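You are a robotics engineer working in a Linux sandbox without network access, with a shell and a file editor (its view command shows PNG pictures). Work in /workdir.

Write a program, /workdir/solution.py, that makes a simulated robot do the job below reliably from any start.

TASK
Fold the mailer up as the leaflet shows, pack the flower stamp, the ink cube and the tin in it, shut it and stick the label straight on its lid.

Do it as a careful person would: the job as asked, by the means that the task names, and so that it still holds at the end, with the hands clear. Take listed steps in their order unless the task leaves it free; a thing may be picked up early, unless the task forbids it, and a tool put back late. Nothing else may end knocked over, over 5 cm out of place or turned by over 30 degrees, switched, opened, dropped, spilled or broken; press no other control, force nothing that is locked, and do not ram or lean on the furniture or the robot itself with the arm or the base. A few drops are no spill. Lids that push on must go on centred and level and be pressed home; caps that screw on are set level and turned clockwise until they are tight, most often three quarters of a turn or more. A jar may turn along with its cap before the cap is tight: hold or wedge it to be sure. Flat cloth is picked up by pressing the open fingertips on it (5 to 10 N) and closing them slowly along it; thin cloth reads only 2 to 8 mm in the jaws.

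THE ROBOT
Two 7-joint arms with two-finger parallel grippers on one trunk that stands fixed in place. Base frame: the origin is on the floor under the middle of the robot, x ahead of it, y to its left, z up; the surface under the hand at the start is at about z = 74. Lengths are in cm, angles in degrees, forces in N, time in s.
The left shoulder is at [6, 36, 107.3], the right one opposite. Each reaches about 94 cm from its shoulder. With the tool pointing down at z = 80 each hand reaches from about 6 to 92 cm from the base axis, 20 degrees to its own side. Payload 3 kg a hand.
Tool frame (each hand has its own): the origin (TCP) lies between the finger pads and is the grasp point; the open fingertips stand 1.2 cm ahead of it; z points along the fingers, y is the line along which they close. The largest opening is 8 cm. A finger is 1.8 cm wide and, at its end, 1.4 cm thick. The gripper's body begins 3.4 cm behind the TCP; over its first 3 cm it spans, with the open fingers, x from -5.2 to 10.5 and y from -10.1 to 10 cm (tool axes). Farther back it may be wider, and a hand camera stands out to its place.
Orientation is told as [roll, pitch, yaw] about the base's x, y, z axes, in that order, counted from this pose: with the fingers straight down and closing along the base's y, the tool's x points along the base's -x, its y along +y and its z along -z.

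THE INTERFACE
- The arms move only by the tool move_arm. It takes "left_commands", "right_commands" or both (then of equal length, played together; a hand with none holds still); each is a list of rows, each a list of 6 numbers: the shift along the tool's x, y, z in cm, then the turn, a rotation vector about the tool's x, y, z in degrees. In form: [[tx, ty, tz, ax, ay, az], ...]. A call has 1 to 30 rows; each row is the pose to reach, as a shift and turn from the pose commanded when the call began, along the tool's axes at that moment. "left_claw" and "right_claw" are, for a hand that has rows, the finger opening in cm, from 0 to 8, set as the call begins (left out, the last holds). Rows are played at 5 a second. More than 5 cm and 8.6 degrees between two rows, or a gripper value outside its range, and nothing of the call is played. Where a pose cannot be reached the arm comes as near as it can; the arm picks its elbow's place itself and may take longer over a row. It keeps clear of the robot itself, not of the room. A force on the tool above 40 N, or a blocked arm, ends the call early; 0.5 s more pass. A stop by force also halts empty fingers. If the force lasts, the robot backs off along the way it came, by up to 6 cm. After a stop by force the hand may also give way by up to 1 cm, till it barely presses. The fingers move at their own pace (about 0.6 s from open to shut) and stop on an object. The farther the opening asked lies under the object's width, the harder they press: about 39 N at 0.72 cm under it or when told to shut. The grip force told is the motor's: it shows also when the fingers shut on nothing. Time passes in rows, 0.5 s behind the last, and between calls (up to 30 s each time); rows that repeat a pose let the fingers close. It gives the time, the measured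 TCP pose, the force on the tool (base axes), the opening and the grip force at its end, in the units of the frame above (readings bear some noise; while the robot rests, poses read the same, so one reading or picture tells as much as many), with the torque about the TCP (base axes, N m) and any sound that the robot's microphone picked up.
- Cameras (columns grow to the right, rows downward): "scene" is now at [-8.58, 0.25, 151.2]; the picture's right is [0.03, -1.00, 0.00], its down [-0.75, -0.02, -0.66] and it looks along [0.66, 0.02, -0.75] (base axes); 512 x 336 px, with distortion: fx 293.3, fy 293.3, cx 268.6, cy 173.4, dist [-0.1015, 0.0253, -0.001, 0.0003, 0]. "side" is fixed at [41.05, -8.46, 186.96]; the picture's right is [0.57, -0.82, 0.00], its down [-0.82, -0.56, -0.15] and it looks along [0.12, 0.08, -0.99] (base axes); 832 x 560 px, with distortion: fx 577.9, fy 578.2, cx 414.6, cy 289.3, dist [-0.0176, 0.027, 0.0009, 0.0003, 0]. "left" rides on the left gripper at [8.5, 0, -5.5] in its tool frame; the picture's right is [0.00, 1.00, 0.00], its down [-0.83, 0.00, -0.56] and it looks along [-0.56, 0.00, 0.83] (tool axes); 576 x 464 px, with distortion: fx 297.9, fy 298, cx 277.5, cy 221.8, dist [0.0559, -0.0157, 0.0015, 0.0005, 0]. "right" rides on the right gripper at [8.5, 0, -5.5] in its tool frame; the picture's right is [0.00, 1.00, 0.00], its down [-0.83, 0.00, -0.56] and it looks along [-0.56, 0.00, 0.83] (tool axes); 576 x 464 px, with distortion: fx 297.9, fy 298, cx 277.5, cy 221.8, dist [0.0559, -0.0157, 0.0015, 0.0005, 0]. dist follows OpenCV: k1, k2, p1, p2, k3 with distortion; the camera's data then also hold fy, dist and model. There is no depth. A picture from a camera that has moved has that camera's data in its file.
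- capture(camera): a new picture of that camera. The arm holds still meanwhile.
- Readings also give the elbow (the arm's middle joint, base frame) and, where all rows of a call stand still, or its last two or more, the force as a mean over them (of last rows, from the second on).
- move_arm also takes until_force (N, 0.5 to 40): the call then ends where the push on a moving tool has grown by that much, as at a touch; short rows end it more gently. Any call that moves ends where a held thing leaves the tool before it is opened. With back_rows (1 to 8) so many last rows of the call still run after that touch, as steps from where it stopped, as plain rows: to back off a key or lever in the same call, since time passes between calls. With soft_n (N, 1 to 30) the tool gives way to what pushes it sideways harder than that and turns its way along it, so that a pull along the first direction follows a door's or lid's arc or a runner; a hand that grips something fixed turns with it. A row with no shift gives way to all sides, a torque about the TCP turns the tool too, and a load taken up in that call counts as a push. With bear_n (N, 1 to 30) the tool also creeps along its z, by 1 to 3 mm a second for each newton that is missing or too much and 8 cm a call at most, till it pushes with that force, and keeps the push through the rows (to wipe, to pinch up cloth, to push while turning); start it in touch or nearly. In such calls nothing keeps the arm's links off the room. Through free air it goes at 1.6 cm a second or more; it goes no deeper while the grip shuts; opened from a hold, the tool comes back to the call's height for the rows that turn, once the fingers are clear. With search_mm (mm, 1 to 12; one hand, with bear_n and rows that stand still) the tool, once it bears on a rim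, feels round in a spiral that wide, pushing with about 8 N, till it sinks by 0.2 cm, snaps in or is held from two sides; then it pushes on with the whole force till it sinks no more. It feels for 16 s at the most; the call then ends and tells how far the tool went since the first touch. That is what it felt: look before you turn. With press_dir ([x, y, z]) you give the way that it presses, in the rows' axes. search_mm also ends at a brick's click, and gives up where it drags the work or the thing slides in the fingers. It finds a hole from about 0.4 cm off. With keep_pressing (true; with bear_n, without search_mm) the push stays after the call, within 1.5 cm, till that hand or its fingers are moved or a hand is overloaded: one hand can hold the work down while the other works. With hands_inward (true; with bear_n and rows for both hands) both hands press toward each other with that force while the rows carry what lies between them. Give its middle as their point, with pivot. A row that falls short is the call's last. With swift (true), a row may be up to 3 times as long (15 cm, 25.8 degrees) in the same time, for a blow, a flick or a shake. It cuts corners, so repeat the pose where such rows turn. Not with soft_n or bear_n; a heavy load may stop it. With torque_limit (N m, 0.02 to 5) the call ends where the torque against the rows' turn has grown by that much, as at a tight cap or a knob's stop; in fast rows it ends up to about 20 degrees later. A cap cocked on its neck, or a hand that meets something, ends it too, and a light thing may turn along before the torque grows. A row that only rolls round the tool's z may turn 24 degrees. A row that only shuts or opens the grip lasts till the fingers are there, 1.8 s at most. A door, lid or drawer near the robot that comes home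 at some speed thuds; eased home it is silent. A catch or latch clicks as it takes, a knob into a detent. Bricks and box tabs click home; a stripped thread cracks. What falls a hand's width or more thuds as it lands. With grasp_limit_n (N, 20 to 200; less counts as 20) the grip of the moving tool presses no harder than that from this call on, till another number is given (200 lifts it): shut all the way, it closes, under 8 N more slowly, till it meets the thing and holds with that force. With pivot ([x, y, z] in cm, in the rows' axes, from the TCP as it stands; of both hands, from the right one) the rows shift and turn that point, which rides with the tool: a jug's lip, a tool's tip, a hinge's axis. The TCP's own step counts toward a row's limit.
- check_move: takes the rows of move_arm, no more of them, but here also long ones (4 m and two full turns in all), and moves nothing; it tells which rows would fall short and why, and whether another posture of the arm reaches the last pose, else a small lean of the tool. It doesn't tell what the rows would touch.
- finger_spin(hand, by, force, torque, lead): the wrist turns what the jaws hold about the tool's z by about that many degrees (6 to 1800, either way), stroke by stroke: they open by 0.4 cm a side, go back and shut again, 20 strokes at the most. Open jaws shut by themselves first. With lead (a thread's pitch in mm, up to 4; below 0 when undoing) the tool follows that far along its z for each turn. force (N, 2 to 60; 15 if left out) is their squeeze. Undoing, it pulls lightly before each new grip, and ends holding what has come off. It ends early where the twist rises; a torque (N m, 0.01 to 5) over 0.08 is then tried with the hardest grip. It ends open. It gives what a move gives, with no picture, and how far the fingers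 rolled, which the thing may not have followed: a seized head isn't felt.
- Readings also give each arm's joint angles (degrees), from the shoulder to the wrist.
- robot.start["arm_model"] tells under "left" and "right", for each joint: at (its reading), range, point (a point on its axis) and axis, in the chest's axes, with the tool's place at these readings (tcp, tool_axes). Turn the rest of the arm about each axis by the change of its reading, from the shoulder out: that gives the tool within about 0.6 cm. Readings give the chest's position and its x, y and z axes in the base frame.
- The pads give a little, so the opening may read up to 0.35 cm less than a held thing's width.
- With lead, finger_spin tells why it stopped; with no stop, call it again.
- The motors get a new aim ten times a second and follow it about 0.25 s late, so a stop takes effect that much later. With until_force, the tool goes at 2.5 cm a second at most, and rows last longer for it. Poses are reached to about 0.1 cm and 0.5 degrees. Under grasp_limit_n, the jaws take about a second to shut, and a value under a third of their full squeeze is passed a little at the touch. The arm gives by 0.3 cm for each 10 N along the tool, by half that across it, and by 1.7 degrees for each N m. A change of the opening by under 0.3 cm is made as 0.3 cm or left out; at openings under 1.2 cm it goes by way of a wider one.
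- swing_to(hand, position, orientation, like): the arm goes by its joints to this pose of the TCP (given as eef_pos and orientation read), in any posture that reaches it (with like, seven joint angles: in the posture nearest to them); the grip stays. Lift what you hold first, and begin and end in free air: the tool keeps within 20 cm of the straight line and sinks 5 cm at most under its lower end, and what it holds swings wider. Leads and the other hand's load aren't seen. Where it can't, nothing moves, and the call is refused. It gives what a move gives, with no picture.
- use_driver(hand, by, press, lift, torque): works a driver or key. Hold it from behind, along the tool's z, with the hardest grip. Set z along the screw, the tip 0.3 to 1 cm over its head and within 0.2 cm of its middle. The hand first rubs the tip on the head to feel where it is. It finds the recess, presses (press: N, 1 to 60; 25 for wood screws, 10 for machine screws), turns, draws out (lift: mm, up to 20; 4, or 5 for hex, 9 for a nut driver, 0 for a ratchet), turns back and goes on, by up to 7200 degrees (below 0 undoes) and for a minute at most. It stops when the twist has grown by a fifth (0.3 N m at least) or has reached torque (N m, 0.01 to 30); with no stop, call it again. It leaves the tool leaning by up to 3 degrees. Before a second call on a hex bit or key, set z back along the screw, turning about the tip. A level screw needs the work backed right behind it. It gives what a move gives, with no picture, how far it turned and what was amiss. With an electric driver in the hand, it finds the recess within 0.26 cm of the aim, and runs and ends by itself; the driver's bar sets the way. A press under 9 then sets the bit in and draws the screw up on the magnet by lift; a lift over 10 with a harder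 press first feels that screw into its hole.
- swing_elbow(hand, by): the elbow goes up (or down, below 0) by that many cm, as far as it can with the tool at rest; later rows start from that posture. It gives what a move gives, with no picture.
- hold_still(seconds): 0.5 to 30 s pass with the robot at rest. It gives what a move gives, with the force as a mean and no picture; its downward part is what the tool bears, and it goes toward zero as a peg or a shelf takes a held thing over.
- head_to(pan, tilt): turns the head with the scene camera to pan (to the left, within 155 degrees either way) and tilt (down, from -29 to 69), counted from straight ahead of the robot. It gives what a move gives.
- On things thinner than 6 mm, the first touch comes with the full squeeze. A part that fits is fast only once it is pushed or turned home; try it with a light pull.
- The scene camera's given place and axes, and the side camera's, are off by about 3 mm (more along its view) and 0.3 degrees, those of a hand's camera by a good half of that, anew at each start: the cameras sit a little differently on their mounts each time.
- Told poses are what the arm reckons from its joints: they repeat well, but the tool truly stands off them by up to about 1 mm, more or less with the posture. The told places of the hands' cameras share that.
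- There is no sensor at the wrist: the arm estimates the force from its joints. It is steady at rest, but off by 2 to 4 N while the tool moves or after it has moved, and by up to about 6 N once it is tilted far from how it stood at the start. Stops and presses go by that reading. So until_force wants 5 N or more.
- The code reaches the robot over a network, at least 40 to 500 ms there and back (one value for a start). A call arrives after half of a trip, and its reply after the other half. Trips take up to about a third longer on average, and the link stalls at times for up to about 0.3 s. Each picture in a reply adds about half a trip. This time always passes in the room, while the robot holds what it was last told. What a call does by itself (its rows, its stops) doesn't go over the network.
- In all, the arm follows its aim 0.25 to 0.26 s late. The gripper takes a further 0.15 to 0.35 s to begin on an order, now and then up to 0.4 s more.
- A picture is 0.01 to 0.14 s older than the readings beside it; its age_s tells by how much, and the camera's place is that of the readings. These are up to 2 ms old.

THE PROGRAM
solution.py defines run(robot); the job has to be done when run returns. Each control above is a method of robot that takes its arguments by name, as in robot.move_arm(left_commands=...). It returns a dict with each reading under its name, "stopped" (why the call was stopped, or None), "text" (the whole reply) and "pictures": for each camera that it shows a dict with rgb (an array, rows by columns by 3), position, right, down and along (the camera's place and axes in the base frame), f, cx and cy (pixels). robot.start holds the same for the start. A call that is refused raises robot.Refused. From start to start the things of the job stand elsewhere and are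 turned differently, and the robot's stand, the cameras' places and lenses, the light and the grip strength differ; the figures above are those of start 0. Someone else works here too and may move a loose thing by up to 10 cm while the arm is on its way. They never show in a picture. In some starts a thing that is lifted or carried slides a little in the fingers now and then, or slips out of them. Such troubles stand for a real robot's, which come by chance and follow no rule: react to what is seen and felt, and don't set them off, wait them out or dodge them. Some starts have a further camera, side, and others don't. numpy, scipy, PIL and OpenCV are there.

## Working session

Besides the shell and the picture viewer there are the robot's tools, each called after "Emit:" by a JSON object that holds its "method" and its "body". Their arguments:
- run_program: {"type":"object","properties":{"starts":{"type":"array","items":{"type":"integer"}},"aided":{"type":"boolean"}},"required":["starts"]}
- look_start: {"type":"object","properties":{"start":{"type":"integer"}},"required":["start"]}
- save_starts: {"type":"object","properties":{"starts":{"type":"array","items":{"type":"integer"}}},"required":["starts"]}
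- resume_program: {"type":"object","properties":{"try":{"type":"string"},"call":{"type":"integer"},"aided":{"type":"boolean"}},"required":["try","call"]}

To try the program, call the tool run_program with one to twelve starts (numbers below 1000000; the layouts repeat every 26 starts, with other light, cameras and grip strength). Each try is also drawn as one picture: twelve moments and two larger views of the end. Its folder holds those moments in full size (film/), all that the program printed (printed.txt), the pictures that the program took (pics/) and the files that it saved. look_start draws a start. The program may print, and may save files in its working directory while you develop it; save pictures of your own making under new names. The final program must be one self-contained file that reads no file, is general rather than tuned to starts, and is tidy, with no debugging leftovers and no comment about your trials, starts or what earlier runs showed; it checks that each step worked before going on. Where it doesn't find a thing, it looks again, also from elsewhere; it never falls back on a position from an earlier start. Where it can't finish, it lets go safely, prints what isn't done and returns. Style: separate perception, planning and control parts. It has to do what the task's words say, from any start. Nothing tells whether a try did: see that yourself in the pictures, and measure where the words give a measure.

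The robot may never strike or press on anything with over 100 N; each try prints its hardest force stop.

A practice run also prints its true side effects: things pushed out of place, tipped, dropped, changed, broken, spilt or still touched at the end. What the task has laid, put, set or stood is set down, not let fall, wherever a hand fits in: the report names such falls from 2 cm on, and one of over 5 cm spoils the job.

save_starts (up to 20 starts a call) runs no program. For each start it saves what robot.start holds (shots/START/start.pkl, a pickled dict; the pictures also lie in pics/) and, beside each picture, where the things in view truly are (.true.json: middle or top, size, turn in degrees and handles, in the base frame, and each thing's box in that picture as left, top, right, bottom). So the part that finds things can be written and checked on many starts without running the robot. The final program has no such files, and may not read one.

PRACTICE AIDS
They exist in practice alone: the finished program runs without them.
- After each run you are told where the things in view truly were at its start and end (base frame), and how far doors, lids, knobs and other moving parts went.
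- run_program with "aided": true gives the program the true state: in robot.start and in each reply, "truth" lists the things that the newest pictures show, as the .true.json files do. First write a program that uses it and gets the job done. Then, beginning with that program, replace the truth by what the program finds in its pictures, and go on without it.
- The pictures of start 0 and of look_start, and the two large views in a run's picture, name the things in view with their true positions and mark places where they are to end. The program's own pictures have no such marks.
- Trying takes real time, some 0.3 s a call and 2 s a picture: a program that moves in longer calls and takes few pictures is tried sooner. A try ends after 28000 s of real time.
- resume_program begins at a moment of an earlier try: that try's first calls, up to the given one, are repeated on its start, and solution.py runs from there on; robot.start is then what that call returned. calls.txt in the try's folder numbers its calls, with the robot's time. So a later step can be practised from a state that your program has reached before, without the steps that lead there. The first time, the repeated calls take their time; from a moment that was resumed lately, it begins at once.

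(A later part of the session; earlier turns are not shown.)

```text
truly, at the start (base frame, cm): mailer middle [41.1, -3.2, 74.1], turned -81.0 degrees; flower stamp middle [47.4, 25.3, 75.8], turned -105.0 degrees; mailer inside top [41.5, -3.2, 74.2], turned -81.0 degrees; ink cube middle [39.5, 27.9, 75.8], turned -115.0 degrees; tin middle [31.6, 30.6, 75.7], turned -109.0 degrees; label middle [44.8, -35.8, 81.5], turned -74.0 degrees; mailer right back ear middle [51.5, -12.6, 74.1], turned to 0.0 degrees (shut 90.0, open 0.0); mailer back wall middle [49.9, -1.8, 74.1], turned to -0.0 degrees (shut 90.0, open 0.0); mailer right lid wing middle [60.4, -10.3, 74.1], turned to 0.0 degrees (shut 90.0, open 0.0); mailer right outer wall middle [42.9, -14.8, 74.1], turned to -0.0 degrees (shut 90.0, open 0.0); mailer lid middle [58.6, -0.4, 74.1], turned to -0.0 degrees (shut 90.0, open 0.0); mailer right wall top middle [43.5, -18.1, 74.1], turned to 0.0 degrees (shut 90.0, open 0.0); mailer right inner wall middle [44.0, -21.3, 74.1], turned to 0.0 degrees (shut 90.0, open 0.0); project board middle [39.5, 27.9, 74.4], turned -109.0 degrees; mailer right front ear middle [34.1, -15.4, 74.1], turned to -0.0 degrees (shut 90.0, open 0.0); mailer left back ear middle [48.0, 9.0, 74.1], turned to 0.0 degrees (shut 90.0, open 0.0)
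truly, at the end (base frame, cm): mailer middle [46.0, 6.7, 74.1], turned -91.0 degrees; flower stamp middle [42.7, 4.4, 75.1], turned -91.0 degrees; mailer inside top [46.4, 6.7, 74.2], turned -91.0 degrees; ink cube middle [43.2, 9.7, 75.1], turned -90.0 degrees; tin middle [47.6, 7.4, 75.0], turned 71.0 degrees; label middle [46.5, 4.8, 80.2], turned -90.0 degrees; mailer lid middle [46.1, 6.7, 80.1], turned to 91.5 degrees (shut 90.0, open 0.0); mailer right wall top middle [45.9, -1.7, 80.3], turned to 84.4 degrees (shut 90.0, open 0.0); mailer right lid wing middle [45.9, -0.8, 77.8], turned to 95.6 degrees (shut 90.0, open 0.0); mailer back wall middle [51.8, 6.6, 77.2], turned to 90.6 degrees (shut 90.0, open 0.0); mailer left wall top middle [46.1, 15.1, 80.3], turned to 85.4 degrees (shut 90.0, open 0.0); mailer right inner wall middle [45.9, -1.4, 77.3], turned to 95.0 degrees (shut 90.0, open 0.0); mailer right outer wall middle [45.9, -1.9, 77.2], turned to 89.6 degrees (shut 90.0, open 0.0); mailer tuck flap middle [40.3, 6.8, 77.1], turned to 88.1 degrees (shut 90.0, open 0.0); mailer front wall middle [40.1, 6.8, 77.2], turned to 89.5 degrees (shut 90.0, open 0.0); mailer right front ear middle [42.7, -1.6, 77.1], turned to 89.5 degrees (shut 90.0, open 0.0)
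truly, parts that move: mailer right back ear turns from 90 (shut) to 0 (open) degrees: 0 at the start, -11.2 to 154.8 on the way, 89.5 at the end; mailer back wall turns from 90 (shut) to 0 (open) degrees: -0 at the start, -0 to 146 on the way, 90.6 at the end; mailer right lid wing turns from 90 (shut) to 0 (open) degrees: 0 at the start, -0.1 to 164.9 on the way, 95.6 at the end; mailer right outer wall turns from 90 (shut) to 0 (open) degrees: -0 at the start, -3.7 to 90.4 on the way, 89.6 at the end; mailer lid turns from 90 (shut) to 0 (open) degrees: -0 at the start, -5.4 to 91.5 on the way, 91.5 at the end; mailer right wall top turns from 90 (shut) to 0 (open) degrees: 0 at the start, -3.4 to 88.3 on the way, 84.4 at the end; mailer right inner wall turns from 90 (shut) to 0 (open) degrees: 0 at the start, 0 to 142.6 on the way, 95 at the end; mailer right front ear turns from 90 (shut) to 0 (open) degrees: -0 at the start, -11.6 to 162.2 on the way, 89.5 at the end
The mailer is folded, packed, shut and labelled.

start 7822: the program ran to its end; ended at 198 s after 101 calls; force stops 0; side effects: kit board was pushed out of place; picture: runs/082_start7822/film.png
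truly, at the start (base frame, cm): mailer middle [56.2, -0.7, 74.1], turned -118.0 degrees; flower stamp middle [47.9, 22.8, 75.9], turned 90.0 degrees; mailer inside top [56.6, -0.9, 74.2], turned -118.0 degrees; ink cube middle [56.2, 22.2, 75.9], turned 80.0 degrees; tin middle [64.5, 21.6, 76.0], turned 86.0 degrees; label middle [72.1, -39.9, 81.5], turned -57.0 degrees; project board middle [56.2, 22.2, 74.6], turned 86.0 degrees; mailer right inner wall middle [47.7, -16.9, 74.1], turned to 0.0 degrees (shut 90.0, open 0.0); mailer right wall top middle [49.2, -14.0, 74.1], turned to 0.0 degrees (shut 90.0, open 0.0); mailer right outer wall middle [50.8, -11.0, 74.1], turned to -0.0 degrees (shut 90.0, open 0.0); mailer left front ear middle [53.6, 13.1, 74.1], turned to -0.0 degrees (shut 90.0, open 0.0); mailer right back ear middle [58.9, -14.5, 74.1], turned to -0.0 degrees (shut 90.0, open 0.0); mailer left inner wall middle [64.8, 15.5, 74.1], turned to 0.0 degrees (shut 90.0, open 0.0); mailer left wall top middle [63.3, 12.6, 74.1], turned to 0.0 degrees (shut 90.0, open 0.0); mailer left outer wall middle [61.7, 9.7, 74.1], turned to -0.1 degrees (shut 90.0, open 0.0); mailer right front ear middle [43.3, -6.2, 74.1], turned to 0.0 degrees (shut 90.0, open 0.0)
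truly, at the end (base frame, cm): mailer middle [49.9, -14.2, 74.1], turned -100.0 degrees; flower stamp middle [43.6, 20.5, 75.9], turned 38.0 degrees; mailer inside top [50.3, -14.2, 74.2], turned -100.0 degrees; ink cube middle [48.4, 13.9, 75.9], turned 30.0 degrees; tin middle [53.1, 10.4, 75.9], turned 34.0 degrees; label middle [72.1, -39.9, 81.5], turned -57.0 degrees; project board middle [48.4, 14.0, 74.6], turned 36.0 degrees; mailer right inner wall middle [46.8, -32.2, 74.1], turned to 0.1 degrees (shut 90.0, open 0.0); mailer left inner wall middle [52.9, 3.9, 74.1], turned to -0.0 degrees (shut 90.0, open 0.0); mailer right wall top middle [47.4, -29.0, 74.1], turned to 0.1 degrees (shut 90.0, open 0.0); mailer left front ear middle [44.4, -2.1, 76.6], turned to 0.0 degrees (shut 90.0, open 0.0); mailer left wall top middle [52.4, 0.7, 74.1], turned to -0.0 degrees (shut 90.0, open 0.0); mailer right outer wall middle [47.9, -25.7, 74.1], turned to -0.1 degrees (shut 90.0, open 0.0); mailer right back ear middle [56.7, -26.4, 74.1], turned to 0.3 degrees (shut 90.0, open 0.0); mailer right front ear middle [40.7, -23.7, 76.6], turned to 0.0 degrees (shut 90.0, open 0.0); mailer left outer wall middle [51.8, -2.6, 74.1], turned to -0.0 degrees (shut 90.0, open 0.0)
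truly, parts that move: mailer right inner wall turns from 90 (shut) to 0 (open) degrees: 0 at the start, 0 to 0.1 on the way, 0.1 at the end; mailer right wall top turns from 90 (shut) to 0 (open) degrees: 0 at the start, 0 to 0.1 on the way, 0.1 at the end; mailer right outer wall turns from 90 (shut) to 0 (open) degrees: -0 at the start, -0.1 to 0.4 on the way, -0.1 at the end; mailer left front ear turns from 90 (shut) to 0 (open) degrees: -0 at the start, -0 to -0 on the way, 0 at the end; mailer right back ear turns from 90 (shut) to 0 (open) degrees: -0 at the start, -0 to 0.4 on the way, 0.3 at the end; mailer left inner wall turns from 90 (shut) to 0 (open) degrees: 0 at the start, 0 to 0 on the way, -0 at the end; mailer left wall top turns from 90 (shut) to 0 (open) degrees: 0 at the start, -0.1 to 1.1 on the way, -0 at the end; mailer left outer wall turns from 90 (shut) to 0 (open) degrees: -0.1 at the start, -4.3 to 0.2 on the way, -0 at the end
Stopped: the back wall did not rise. Not done: fold the mailer, pack it, shut it, stick the label on.

start 7825: the program ran to its end; ended at 958 s after 422 calls; force stops 0; side effects: none; picture: runs/082_start7825/film.png
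truly, at the start (base frame, cm): mailer middle [50.1, -3.6, 74.1], turned -84.0 degrees; flower stamp middle [59.6, 36.7, 75.8], turned -58.0 degrees; mailer inside top [50.5, -3.5, 74.2], turned -84.0 degrees; ink cube middle [52.3, 32.8, 75.8], turned -68.0 degrees; tin middle [44.9, 29.0, 75.7], turned -62.0 degrees; label middle [55.3, -38.5, 81.5], turned -76.0 degrees; project board middle [52.3, 32.8, 74.4], turned -62.0 degrees; mailer front wall middle [41.2, -4.6, 74.1], turned to 0.0 degrees (shut 90.0, open 0.0); mailer right outer wall middle [51.4, -15.2, 74.1], turned to -0.0 degrees (shut 90.0, open 0.0); mailer right front ear middle [42.6, -15.4, 74.1], turned to -0.0 degrees (shut 90.0, open 0.0); mailer right wall top middle [51.8, -18.5, 74.1], turned to 0.0 degrees (shut 90.0, open 0.0); mailer back wall middle [59.0, -2.6, 74.1], turned to -0.0 degrees (shut 90.0, open 0.0); mailer right back ear middle [60.1, -13.5, 74.1], turned to 0.0 degrees (shut 90.0, open 0.0); mailer right inner wall middle [52.1, -21.8, 74.1], turned to 0.0 degrees (shut 90.0, open 0.0); mailer left inner wall middle [48.1, 14.6, 74.1], turned to 0.0 degrees (shut 90.0, open 0.0); mailer left outer wall middle [48.8, 8.0, 74.1], turned to -0.0 degrees (shut 90.0, open 0.0)
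truly, at the end (base frame, cm): mailer middle [47.2, 1.5, 74.1], turned -89.0 degrees; flower stamp middle [44.6, -0.8, 75.1], turned -88.0 degrees; mailer inside top [47.6, 1.5, 74.2], turned -89.0 degrees; ink cube middle [44.5, 4.8, 75.1], turned 2.0 degrees; tin middle [48.9, 2.4, 75.0], turned -21.0 degrees; label middle [47.5, -0.6, 80.2], turned -88.0 degrees; mailer lid middle [47.2, 1.5, 80.1], turned to 91.5 degrees (shut 90.0, open 0.0); mailer right wall top middle [47.3, -6.9, 80.3], turned to 87.6 degrees (shut 90.0, open 0.0); mailer right lid wing middle [47.3, -5.9, 77.8], turned to 98.4 degrees (shut 90.0, open 0.0); mailer back wall middle [53.0, 1.6, 77.2], turned to 90.6 degrees (shut 90.0, open 0.0); mailer left wall top middle [47.0, 9.9, 80.3], turned to 86.0 degrees (shut 90.0, open 0.0); mailer right inner wall middle [47.3, -6.6, 77.3], turned to 91.8 degrees (shut 90.0, open 0.0); mailer right outer wall middle [47.3, -7.1, 77.2], turned to 89.6 degrees (shut 90.0, open 0.0); mailer tuck flap middle [41.5, 1.4, 77.1], turned to 88.1 degrees (shut 90.0, open 0.0); mailer front wall middle [41.3, 1.4, 77.2], turned to 89.5 degrees (shut 90.0, open 0.0); mailer right front ear middle [44.0, -6.9, 77.1], turned to 89.5 degrees (shut 90.0, open 0.0)
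truly, parts that move: mailer front wall turns from 90 (shut) to 0 (open) degrees: 0 at the start, 0 to 145.9 on the way, 89.5 at the end; mailer right outer wall turns from 90 (shut) to 0 (open) degrees: -0 at the start, -2.6 to 90.5 on the way, 89.6 at the end; mailer right front ear turns from 90 (shut) to 0 (open) degrees: -0 at the start, -10.3 to 162 on the way, 89.5 at the end; mailer right wall top turns from 90 (shut) to 0 (open) degrees: 0 at the start, -3.4 to 89.1 on the way, 87.6 at the end; mailer back wall turns from 90 (shut) to 0 (open) degrees: -0 at the start, -0 to 145.9 on the way, 90.6 at the end; mailer right back ear turns from 90 (shut) to 0 (open) degrees: 0 at the start, -11.1 to 155.5 on the way, 89.5 at the end; mailer right inner wall turns from 90 (shut) to 0 (open) degrees: 0 at the start, 0 to 143.2 on the way, 91.8 at the end; mailer left inner wall turns from 90 (shut) to 0 (open) degrees: 0 at the start, 0 to 137.3 on the way, 93.2 at the end
The mailer is folded, packed, shut and labelled.
```

```bash
cd /workdir; ls src dev; cat runs/082_start7822/printed.txt; cat runs/082_start7811/printed.txt; ls runs/082_start7822/pics | head -60; cat runs/082_start7822/calls.txt | cut -c1-170 | head -110
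```

```text
dev:
agg.py
arms.py
cam.py
chk.py
contr.py
e1.py
e2.py
e3.py
e4.py
e5.py
e6.py
fe.py
fitik.py
front.py
gold.py
grid.py
help.py
items.py
lab3.py
lab4.py
lab_ik.py
lab_ik2.py
labmock.py
layouts.py
lib0.py
mis.py
mock.py
mocklid.sh
model.py
pc.py
pin.py
pin2.py
plan.py
plan2.py
q.py
regress.py
runmock.py
see.py
show.py
stats.py
sub.py
sw.py
sw2.py
sweep.py
tilts.py
tones.py
verify.py
vis.py
wings.py
x1.py

src:
_head.py
a_geo.py
b_blank.py
bb_see.py
bc_plan.py
bd_poses.py
c_ctrl.py
d_truth.py
e_job.py
z_final.py
z_run.py
Stopped: the back wall did not rise. Not done: fold the mailer, pack it, shut it, stick the label on.
Stopped: the lid's left wing is not folded in. Not done: shut it, stick the label on.
000_left.json
000_left.png
000_right.json
000_right.png
000_scene.json
000_scene.png
000_side.json
000_side.png
002_scene.json
002_scene.png
004_left.json
004_left.png
005_right.json
005_right.png
006_scene.json
006_scene.png
008_scene.json
008_scene.png
009_scene.json
009_scene.png
010_scene.json
010_scene.png
024_scene.json
024_scene.png
025_scene.json
025_scene.png
051_scene.json
051_scene.png
064_scene.json
064_scene.png
065_scene.json
065_scene.png
086_scene.json
086_scene.png
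105_scene.json
105_scene.png
123_scene.json
123_scene.png
1 3.0 s move_arm
2 3.1 s capture
3 5.5 s move_arm
4 5.6 s capture
5 5.8 s capture
6 6.3 s capture
7 8.3 s move_arm
8 8.5 s capture
9 8.8 s capture
10 9.0 s capture
11 13.4 s move_arm
12 16.9 s move_arm
13 18.3 s move_arm
14 19.8 s move_arm
15 20.7 s move_arm
16 22.1 s move_arm
17 24.2 s move_arm
18 25.1 s move_arm
19 26.3 s move_arm
20 28.9 s move_arm
21 29.1 s capture
22 29.3 s capture
23 32.8 s move_arm
24 36.5 s swing_to
25 40.2 s swing_to
26 42.9 s move_arm
27 46.3 s move_arm
28 47.7 s move_arm
29 51.5 s move_arm
30 53.0 s move_arm
31 54.4 s move_arm
32 55.9 s move_arm
33 57.1 s move_arm
34 62.0 s move_arm
35 64.2 s move_arm
36 67.7 s move_arm
37 71.3 s hold_still
38 74.8 s move_arm
39 75.6 s move_arm
40 78.3 s move_arm
41 78.4 s capture
42 81.8 s move_arm
43 83.3 s swing_elbow
44 85.7 s move_arm
45 87.4 s move_arm
46 90.6 s move_arm
47 94.2 s move_arm
48 99.7 s move_arm
49 101.4 s move_arm
50 104.0 s move_arm
51 104.2 s capture
52 104.5 s capture
53 106.0 s move_arm
54 108.2 s move_arm
55 109.9 s move_arm
56 112.8 s move_arm
57 116.7 s move_arm
58 120.9 s move_arm
59 126.0 s move_arm
60 127.2 s swing_elbow
61 129.8 s move_arm
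62 131.0 s move_arm
63 132.4 s move_arm
64 135.7 s move_arm
65 137.0 s move_arm
66 137.8 s move_arm
67 139.1 s move_arm
68 141.1 s move_arm
69 141.2 s capture
70 143.0 s move_arm
71 145.2 s move_arm
72 146.9 s move_arm
73 150.1 s move_arm
74 153.6 s move_arm
75 154.7 s move_arm
76 156.3 s move_arm
77 158.8 s move_arm
78 160.0 s move_arm
79 161.1 s move_arm
80 164.4 s move_arm
81 165.8 s move_arm
82 166.7 s move_arm
83 167.9 s move_arm
84 169.8 s move_arm
85 169.9 s capture
86 171.7 s move_arm
87 174.0 s move_arm
88 175.6 s move_arm
89 178.5 s move_arm
90 181.8 s move_arm
91 182.9 s move_arm
92 184.5 s move_arm
93 186.8 s move_arm
94 188.3 s move_arm
95 189.8 s move_arm
96 192.6 s move_arm
97 193.9 s move_arm
98 194.7 s move_arm
99 196.0 s move_arm
100 197.8 s move_arm
101 197.9 s capture
```

View /workdir/runs/082_start7822/film.png

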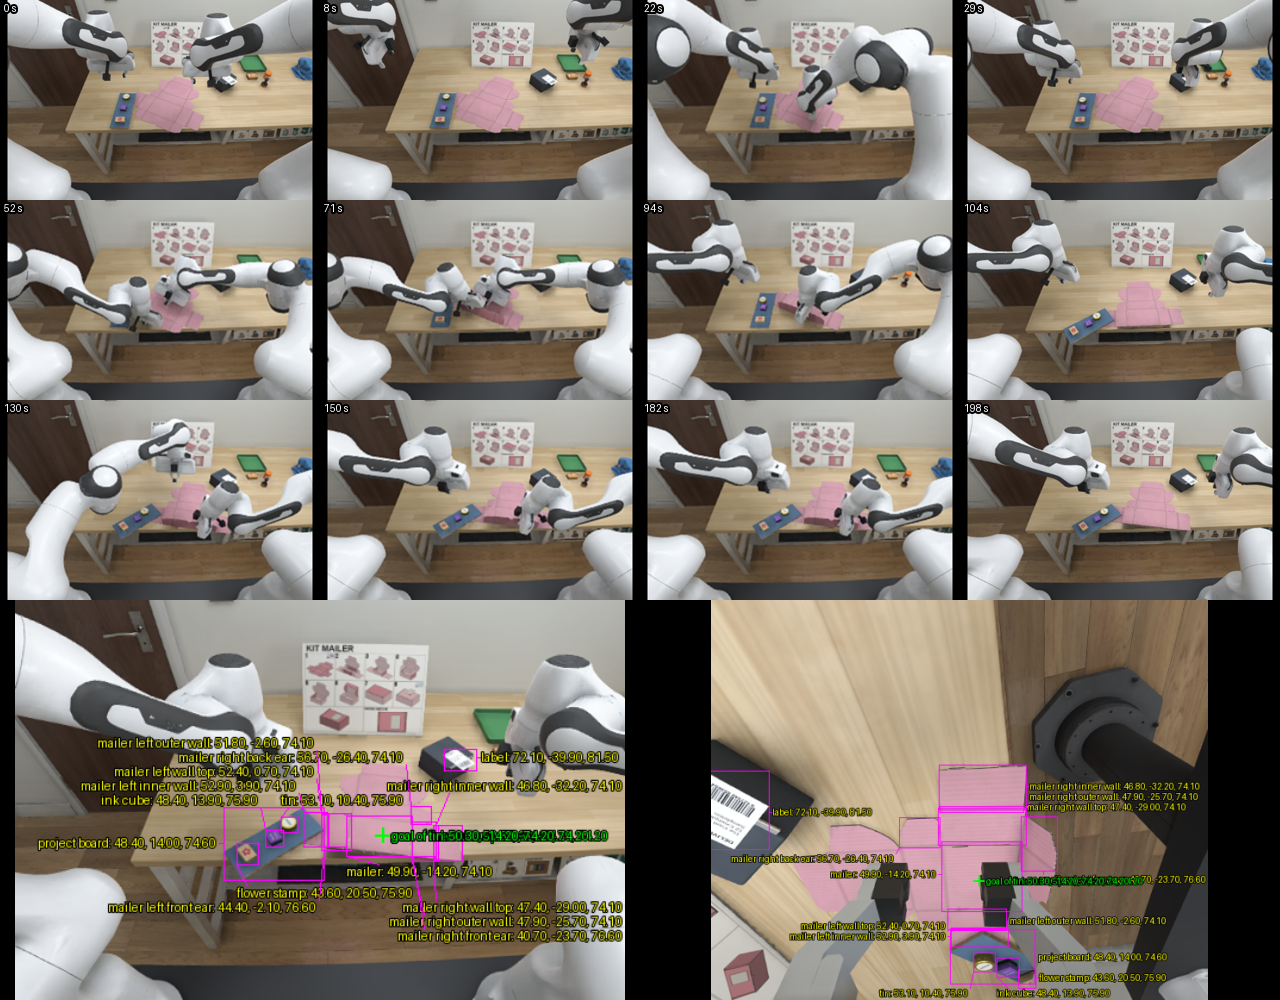

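View /workdir/runs/082_start7811/film.png

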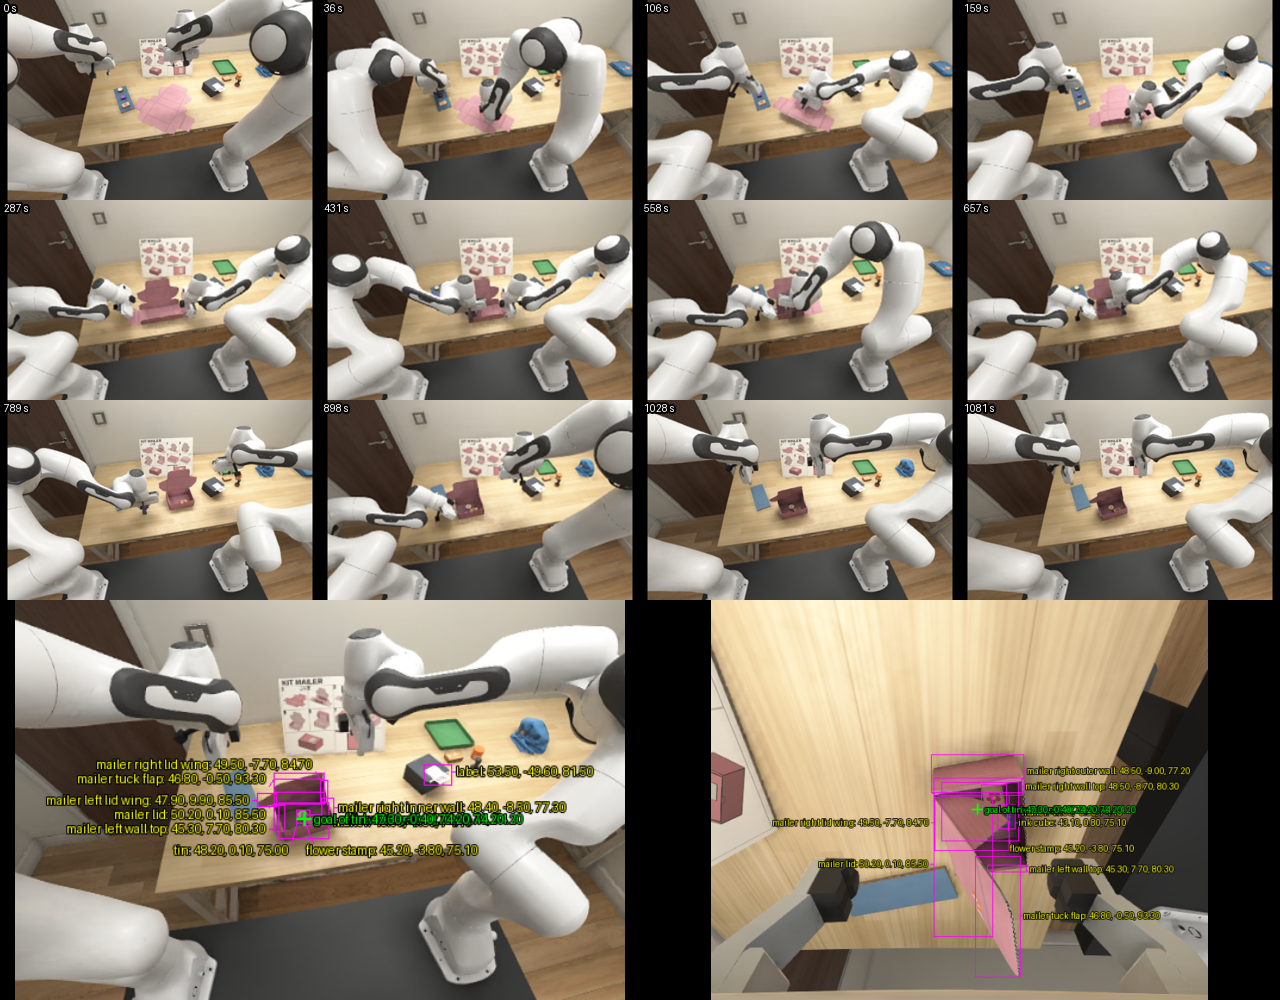

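```bash
cd /workdir && sed -n 1230,1560p solution.py
```

```text
        self.go_aside(hand, like=poses[-1], **options)
        self.arms.set_elbow(hand, spread, rise=11 * (self.angles.get('back', 0) > 35))      # over the upright lid
        self.go(hand, *poses, **options)

    def let_go(self, hand):
        self.arms.lift_off(hand)
        self.go_aside(hand, self.here(hand).shifted(10 * Z))

    def draw_back(self):
        """Lets go of any card in the jaws and takes both hands aside, the one that holds the work down last."""
        for hand in sorted(OUTWARD, key=lambda hand: hand in self.arms.pressing):
            if CARD / 2 < self.arms.opening(hand) < 1.2:
                self.arms.grip(hand, 3, grasp_limit_n=200)
            if self.here(hand).p[2] < 20:
                with suppress(Trouble):         # the way up may be barred
                    self.arms.lift_off(hand)
                    self.arms.shift(hand, 10 * Z)
                self.go_aside(hand)

    def persist(self, failure, attempt, worked, tries=3):
        """Makes attempts till a check shows that one has worked."""
        for _ in range(tries):
            try:
                attempt()
            except Trouble:
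                self.draw_back()
            if worked():
                return
        raise Trouble(failure)

    # --- Looking

    def view(self, camera):
        picture = self.arms.picture(camera)
        return View(picture, self.correction if camera == 'scene' else Pose())

    def seek(self, name, find):
        """Looks for a thing with the scene camera, turning the head if need be."""
        for head in (None, (15, 50), (-15, 50), (0, 54)):
            if head:
                self.arms.turn_head(*head)
            found = find(self.view('scene'))
            if found:
                return found
        raise Trouble(f'the {name} was not found')

    def refit(self, cameras, guesses=({},)):
        """Reads the mailer's pose anew, with the back wall's lean and the folds that are guessed at. Returns the mismatch."""
        free = sorted({*guesses[0], *({'back'} & {*self.angles})})
        views = [self.view(camera) for camera in cameras]
        self.box, self.angles, mismatch = track_mailer(views, self.box, self.angles, free, guesses)
        return mismatch

    def look(self, *guesses):
        """Looks at the mailer with the scene camera and, if that doesn't show it well, with all cameras."""
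        before = self.box, self.angles
        if self.refit(['scene'], guesses or [{}]) > POOR_FIT:
            self.box, self.angles = before
            self.look_round(*guesses)

    def look_round(self, *guesses):
        self.draw_back()
        self.arms.move(side_views(self.box), {hand: 8 for hand in OUTWARD})
        self.refit(['scene', *OUTWARD], guesses or [{}])

    def seen_folded(self, name, least, expected, failed):
        self.look({name: expected}, {name: failed})
        return self.angles[name] > least

    def survey(self):
        """Finds everything on the table, and sets the scene camera right by what the hand cameras see."""
        arms, apart = self.arms, {hand: [tool((55, 40 * sign, 110), sign * Y)] for hand, sign in OUTWARD.items()}
        arms.move(apart)
        blank = self.seek('blank', find_flat_blank)
        arms.move(side_views(blank))
        self.box = fit_mailer([self.view(hand) for hand in OUTWARD], blank, {}).box
        self.correction = fit_camera(self.view('scene'), self.box)
        arms.move(apart)
        self.board, self.label = self.seek('board', find_board), self.seek('label', find_fed_label)
        self.room = Room(*find_table_span(self.view('scene')), self.board, self.label)

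    def see_board(self):
        self.board = find_board(self.view('scene')) or self.board
        self.room.set_board(self.board)

    # --- Making room

    def clear_board(self):
        """Slides the board aside a little where it lies on the blank or leaves too little room."""
        arms, shift = self.arms, self.room.make_room(self.box)
        if not shift.any():
            return
        on_board = board_hold(self.board)
        on_blank = self.box @ tool((4, 0, CARD + 1), self.box.R.T @ -Y, at=(0, 0, TIP))
        arms.move({'left': [on_board.shifted(14 * Z), on_board.shifted(2 * Z)],
                   'right': [on_blank.shifted(14 * Z), on_blank]}, {'left': 6, 'right': 5})
        with suppress(Trouble):
            arms.press_down('right', 20)
            if not arms.go('left', on_board, step=0.5, until_force=9):
                arms.touch_down('left')
                arms.bear('left', 9, 4)
                arms.shift('left', shift, step=0.4, bear_n=9)
                self.board = self.board.shifted(shift)
        self.draw_back()
        self.look()
        self.see_board()

    # --- Holding the work

    def hold_flap(self, hand):
        """Holds the blank by the flat side flap on the hand's side."""
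        if hand not in self.arms.pressing:
            hold = flap_hold(hand)
            self.from_aside(hand, hold.shifted(12 * Z), hold, claw=5.5)
            self.arms.press_down(hand, HOLD)

    def hold_wall(self, hand):
        """Holds the box by pressing on the top of a finished side wall."""
        if hand not in self.arms.pressing:
            hold = wall_hold(hand)
            self.from_aside(hand, off_wall(hand), hold, claw=0)
            self.arms.press_down(hand, HOLD)

    def leave_wall(self, hand):
        if hand in self.arms.pressing:
            self.arms.lift_off(hand)
            self.go_aside(hand, off_wall(hand))

    def hold_against(self, worker):
        """The other hand holds the work while this one folds its side. The left side is folded first."""
        self.hold_flap('right') if worker == 'left' else self.hold_wall('left')

    def slide_box(self, hand, goal):
        """Draws the box to a new place by a finished side wall."""
        grip = wall_finger(hand, WIDTH - 0.235, 4.6, across=0)
        outside = grip.shifted(vec(SIDE[hand] * 10, -2, 9))
        self.from_aside(hand, outside, grip.shifted(6 * Z), grip, claw=4)
        self.go(hand, grip, grip, grip, claw=0)
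        if self.arms.opening(hand) < CARD:
            raise Trouble('the side wall is not in the jaws')
        self.arms.go(hand, goal @ grip.shifted(0.1 * Z), goal @ grip, step=2, swing=4)
        self.box = goal
        self.go(hand, grip, grip, grip, claw=4)
        self.go_aside(hand, grip.shifted(6 * Z), outside)

    def move_box(self, hand, goal):
        def arrived():
            self.look()
            return self.box.near(goal, 2, 5)

        if not self.box.near(goal, 1.5, 4):
            self.persist('the box could not be moved', lambda: self.slide_box(hand, goal), arrived)

    # --- Lifting a flat panel

    def feel_edge(self, hand, on_edge, length, inward, force):
        """Slides a fingertip along the table against a flat panel's edge till it pushes with that force.
        Returns how far the aim then lies beyond the edge, and its height."""
        arms = self.arms
        touched = arms.touch_down(hand)         # there is no table beside an edge that overhangs it
        floor = self.here(hand).p[2] - TIP if touched else -0.1
        height, out = floor + 0.05, length + 0.5
        self.go(hand, on_edge(length + 0.8, floor + 0.3), on_edge(length + 0.6, floor + 0.1), *[on_edge(out, height)] * 2)
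        idle, push = arms.force(hand), 0
        while push < force:
            told = (self.box.inverse() @ arms.pose(hand)).p[2] - TIP
            height += np.clip(floor + 0.03 - told, -0.04, 0.04) + (0.03 if (arms.force(hand) - idle)[2] > 4 else 0)
            out -= 0.25 if push < 3.5 else 0.15
            if out < length - 1.5:
                raise Trouble("a panel's edge was not felt")
            self.go(hand, *[on_edge(out, height)] * 2, step=0.1)
            push = (idle - arms.force(hand)) @ self.box.R @ inward
        return length - out - 0.35, height

    def lift_edge(self, hand, up, behind, over, sound=lambda: True):
        """Lifts a panel by the edge that the fingertip clings to, as a fingernail would. Then, if it has risen
        soundly, folds it from behind and returns True."""
        self.go(hand, *up)
        if not sound():
            self.go(hand, *behind[:2], step=1.5)
            return False
        self.go(hand, *behind, step=1.5)
        self.go(hand, *over, step=1.5)
        return True

    # --- The front and back walls

    def lift_front(self, force):
        arms, (worker, hold, on_edge) = self.arms, front_lift(self.box)
        holder, start = OTHER[worker], on_edge(FRONT + 0.8, 1.0)
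        self.go_both({worker: [self.aside(worker, start)], holder: [self.aside(holder, hold)]}, {worker: 0, holder: 0})
        arms.set_elbow(worker, SPREAD)
        arms.set_elbow(holder, SPREAD)
        self.go_both({worker: [start.shifted(vec(0, 1, 7)), start], holder: [hold.shifted(12 * Z), hold]})
        arms.press_down(holder, HOLD)
        self.lift_edge(worker, *edge_ways(on_edge, FRONT, *self.feel_edge(worker, on_edge, FRONT, Y, force), 104))
        arms.wait(3)
        self.go_aside(worker, self.here(worker).shifted(-6 * Y), start.shifted(7 * Z), like=start, step=3)
        self.let_go(holder)

    def raise_front(self):
        forces = iter((8, 7, 10, 7, 9))
        self.persist('the front wall did not rise', lambda: self.lift_front(next(forces)),
                     lambda: self.seen_folded('front', 40, 55, 10), tries=5)

    def take_front(self, lean):
        """Closes the jaws round the front wall where it leans, which draws the blank under the hand.
        Returns the grip, with the blank lying on the table."""
        grip, ahead = front_grip(lean), -3.7 / np.tan(np.radians(max(self.angles['front'], 40))) * Y
        over = grip.shifted(ahead)
        drawn = min((ahead, ahead / 2, 0 * ahead),
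                    key=lambda end: sum(self.room.crowding(self.box @ Pose(v)) for v in (end, end - ahead)))
        low, high = grip.shifted(drawn).backed(-0.7), grip.shifted(drawn + 0.7 * Z)
        self.from_aside('right', over.backed(9), over.backed(4), claw=6)
        self.go('right', over.backed(-0.7), low, step=2)
        self.go('right', *[low] * 4, grip.shifted(drawn), high, high, high, claw=0)
        self.box = self.box @ Pose(drawn)
        if self.arms.opening('right') < CARD / 2:
            raise Trouble('the front wall is not in the jaws')
        self.arms.touch_down('right', 1.8)
        return Pose((*grip.p[:2], self.here('right').p[2]), grip.R)

    def leave_front(self, grip):
        self.go('right', *[grip.shifted(-d * Y) for d in (0, 0.3, 0.7, 1.0, 1.0)], claw=7)
        clear = grip.shifted(-Y).backed(5)
        self.go_aside('right', clear, clear.shifted(vec(3, 0, 5)))
        self.box = self.box @ Pose(0.7 * Y)

    def draw_blank(self, grip, goal):
        frames = [goal] if self.box.near(goal, 5, 8) else self.room.way(self.box, goal)
        self.arms.go('right', *[frame @ grip.shifted(0.4 * Z) for frame in frames], goal @ grip, step=2.5, swing=6)
        self.box = goal

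    def place_blank(self):
        """Draws the blank to the first work place by its front wall."""
        goal = self.room.places()[0]

        def attempt():
            grip = self.take_front(0)
            self.draw_blank(grip, goal)
            self.leave_front(grip)

        def arrived():
            self.look({'front': 55})
            return self.box.near(goal, 4, 10)

        self.persist('the blank could not be drawn into place', attempt, arrived)
        self.see_board()

    def crease_back(self):
        """Carries the base up and over the back wall, which the other hand holds down."""
        arms, grip, hold = self.arms, self.take_front(18), back_hold()
        self.draw_blank(grip, self.room.places()[0])
        self.from_aside('left', hold.shifted(14 * Z), hold, claw=0)
        arms.press_down('left', 12)
        way = [carried_base(grip, angle) for angle in steps(0, 114, 7)]
        self.go('right', *way, step=2.5)
        arms.wait(CREASE_TIME)
        self.go('right', *way[-2:-6:-1], step=2.5)
        arms.lift_off('left')
        self.go_aside('left', hold.shifted(vec(-2, 2, 3)), hold.shifted(vec(-18, 3, 14)))
        self.go('right', *way[-6::-1], grip.shifted(0.5 * Z), step=2.5)
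        self.leave_front(grip.shifted(0.5 * Z))

    def raise_back(self):
        def risen():
            self.look({'front': 42, 'back': 50}, {'front': 52, 'back': 5})
            return self.angles['back'] > 35

        self.persist('the back wall did not rise', self.crease_back, risen)

    def overfold_front(self):
        """Folds the front wall so far that it springs back to upright."""
        self.hold_flap('left')
        start, away = front_push(25, 0).shifted(-0.7 * Y), front_push(100, 8).shifted(-2 * Y)
        self.from_aside('right', righted(start.shifted(5 * Z), 1), start, claw=0)
        self.go('right', *[front_push(a, 0) for a in steps(25, 75, 9)], step=1.5)
        self.go('right', *[front_push(75, opening) for opening in (2, 5, 8, 8)], claw=8)
        self.go('right', *[front_push(a, 8) for a in steps(75, 146, 9)], step=1.5)
        self.arms.wait(CREASE_TIME)
        self.go('right', *[front_push(a, 8) for a in steps(146, 100, 12)], away, righted(away.shifted(5 * Z), 1), step=2.5)
        self.go_aside('right', like=behind_tuck(34), claw=0)

    def overfold_back(self):
        self.hold_flap('left')
        start, free = behind_tuck(34).shifted(Y), behind_tuck(55)
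        over_lid = self.aside('right', start).shifted(4 * Z), start.shifted(vec(8, -2, 15)), start.shifted(12 * Z)
        self.from_aside('right', *over_lid, start, claw=0)
        self.go('right', *[behind_tuck(a) for a in steps(34, 85, 6)], step=3)
        self.go('right', *down_the_back(), step=2.4)
        self.go('right', *[back_push(a) for a in steps(88, 148, 7.5)], step=1.2)
        self.arms.wait(CREASE_TIME)
        self.go('right', *[back_push(a) for a in steps(148, 88, 10)], back_push(88).shifted(1.5 * Y), step=1.5)
        self.go_aside('right', behind_tuck(80).shifted(1.5 * Y), free, free.shifted(vec(2, 0, 11)), free.shifted(vec(20, -5, 12)))
        self.let_go('left')

    def stand_walls(self):
        self.persist('the front wall does not stand', self.overfold_front, lambda: self.seen_folded('front', 60, 85, 45))
        self.angles['front'] = 85
        self.persist('the back wall does not stand', self.overfold_back, lambda: self.seen_folded('back', 72, 85, 52))

    # --- The ears

    def crease_ear(self, hand, wall):
        self.go(hand, *[ear_push(hand, wall, a) for a in (*steps(-16, 60, 7), *steps(60, 153, 11))], step=1.5)
        self.arms.wait(CREASE_TIME)
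        self.go(hand, *[ear_push(hand, wall, a) for a in steps(153, 66, 14)], step=1.5)

    def crease_ears(self, hand):
        s, back, front = SIDE[hand], ear_push(hand, 'back', -16), ear_push(hand, 'front', -16)
        self.hold_against(hand)
        self.from_aside(hand, back.shifted(vec(s * 4, -1, 11)), back.shifted(vec(s * 3, 0, 4)), claw=EAR_OPENING)
        self.go(hand, back, step=2)
        self.crease_ear(hand, 'back')
        self.go_aside(hand, *[righted(self.here(hand).shifted(vec(s * x, y, z)), share)
                              for x, y, z, share in ((2, -1, 5, 0), (2, -6, 8, 0.5), (10, -6, 14, 1))], like=front)
        self.from_aside(hand, front.shifted(vec(s * 8, 0, 11)), front.shifted(8 * Z), front, spread=0)
        self.crease_ear(hand, 'front')
        self.go_aside(hand, self.here(hand).shifted(vec(0, -1, 7)), self.here(hand).shifted(vec(s * 14, -3, 13)))
        if hand == 'left':
            self.right_walls(hand)

    def right_walls(self, hand):
        """Pushes the back and front walls upright again, as long as no side wall holds them."""
        out, start = SIDE[hand] * X, behind_wing(hand, 62)
        self.from_aside(hand, start.shifted(5 * out + vec(0, -3, 2)), start.shifted(4 * out), start, claw=8)
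        self.go(hand, *[behind_wing(hand, a) for a in (80, 93, 93, 93)], step=1.2)
        self.go(hand, behind_wing(hand, 80), behind_wing(hand, 80).shifted(5 * out), step=2)
        self.go(hand, before_front(hand, 3.5, 9), before_front(hand, 3.5), claw=EAR_OPENING)
        self.go(hand, *[before_front(hand, -0.1)] * 3, before_front(hand, 1.5), step=1.2)
        self.go_aside(hand, before_front(hand, 1.5, 9), before_front(hand, -2, 14).shifted(14 * out))
```

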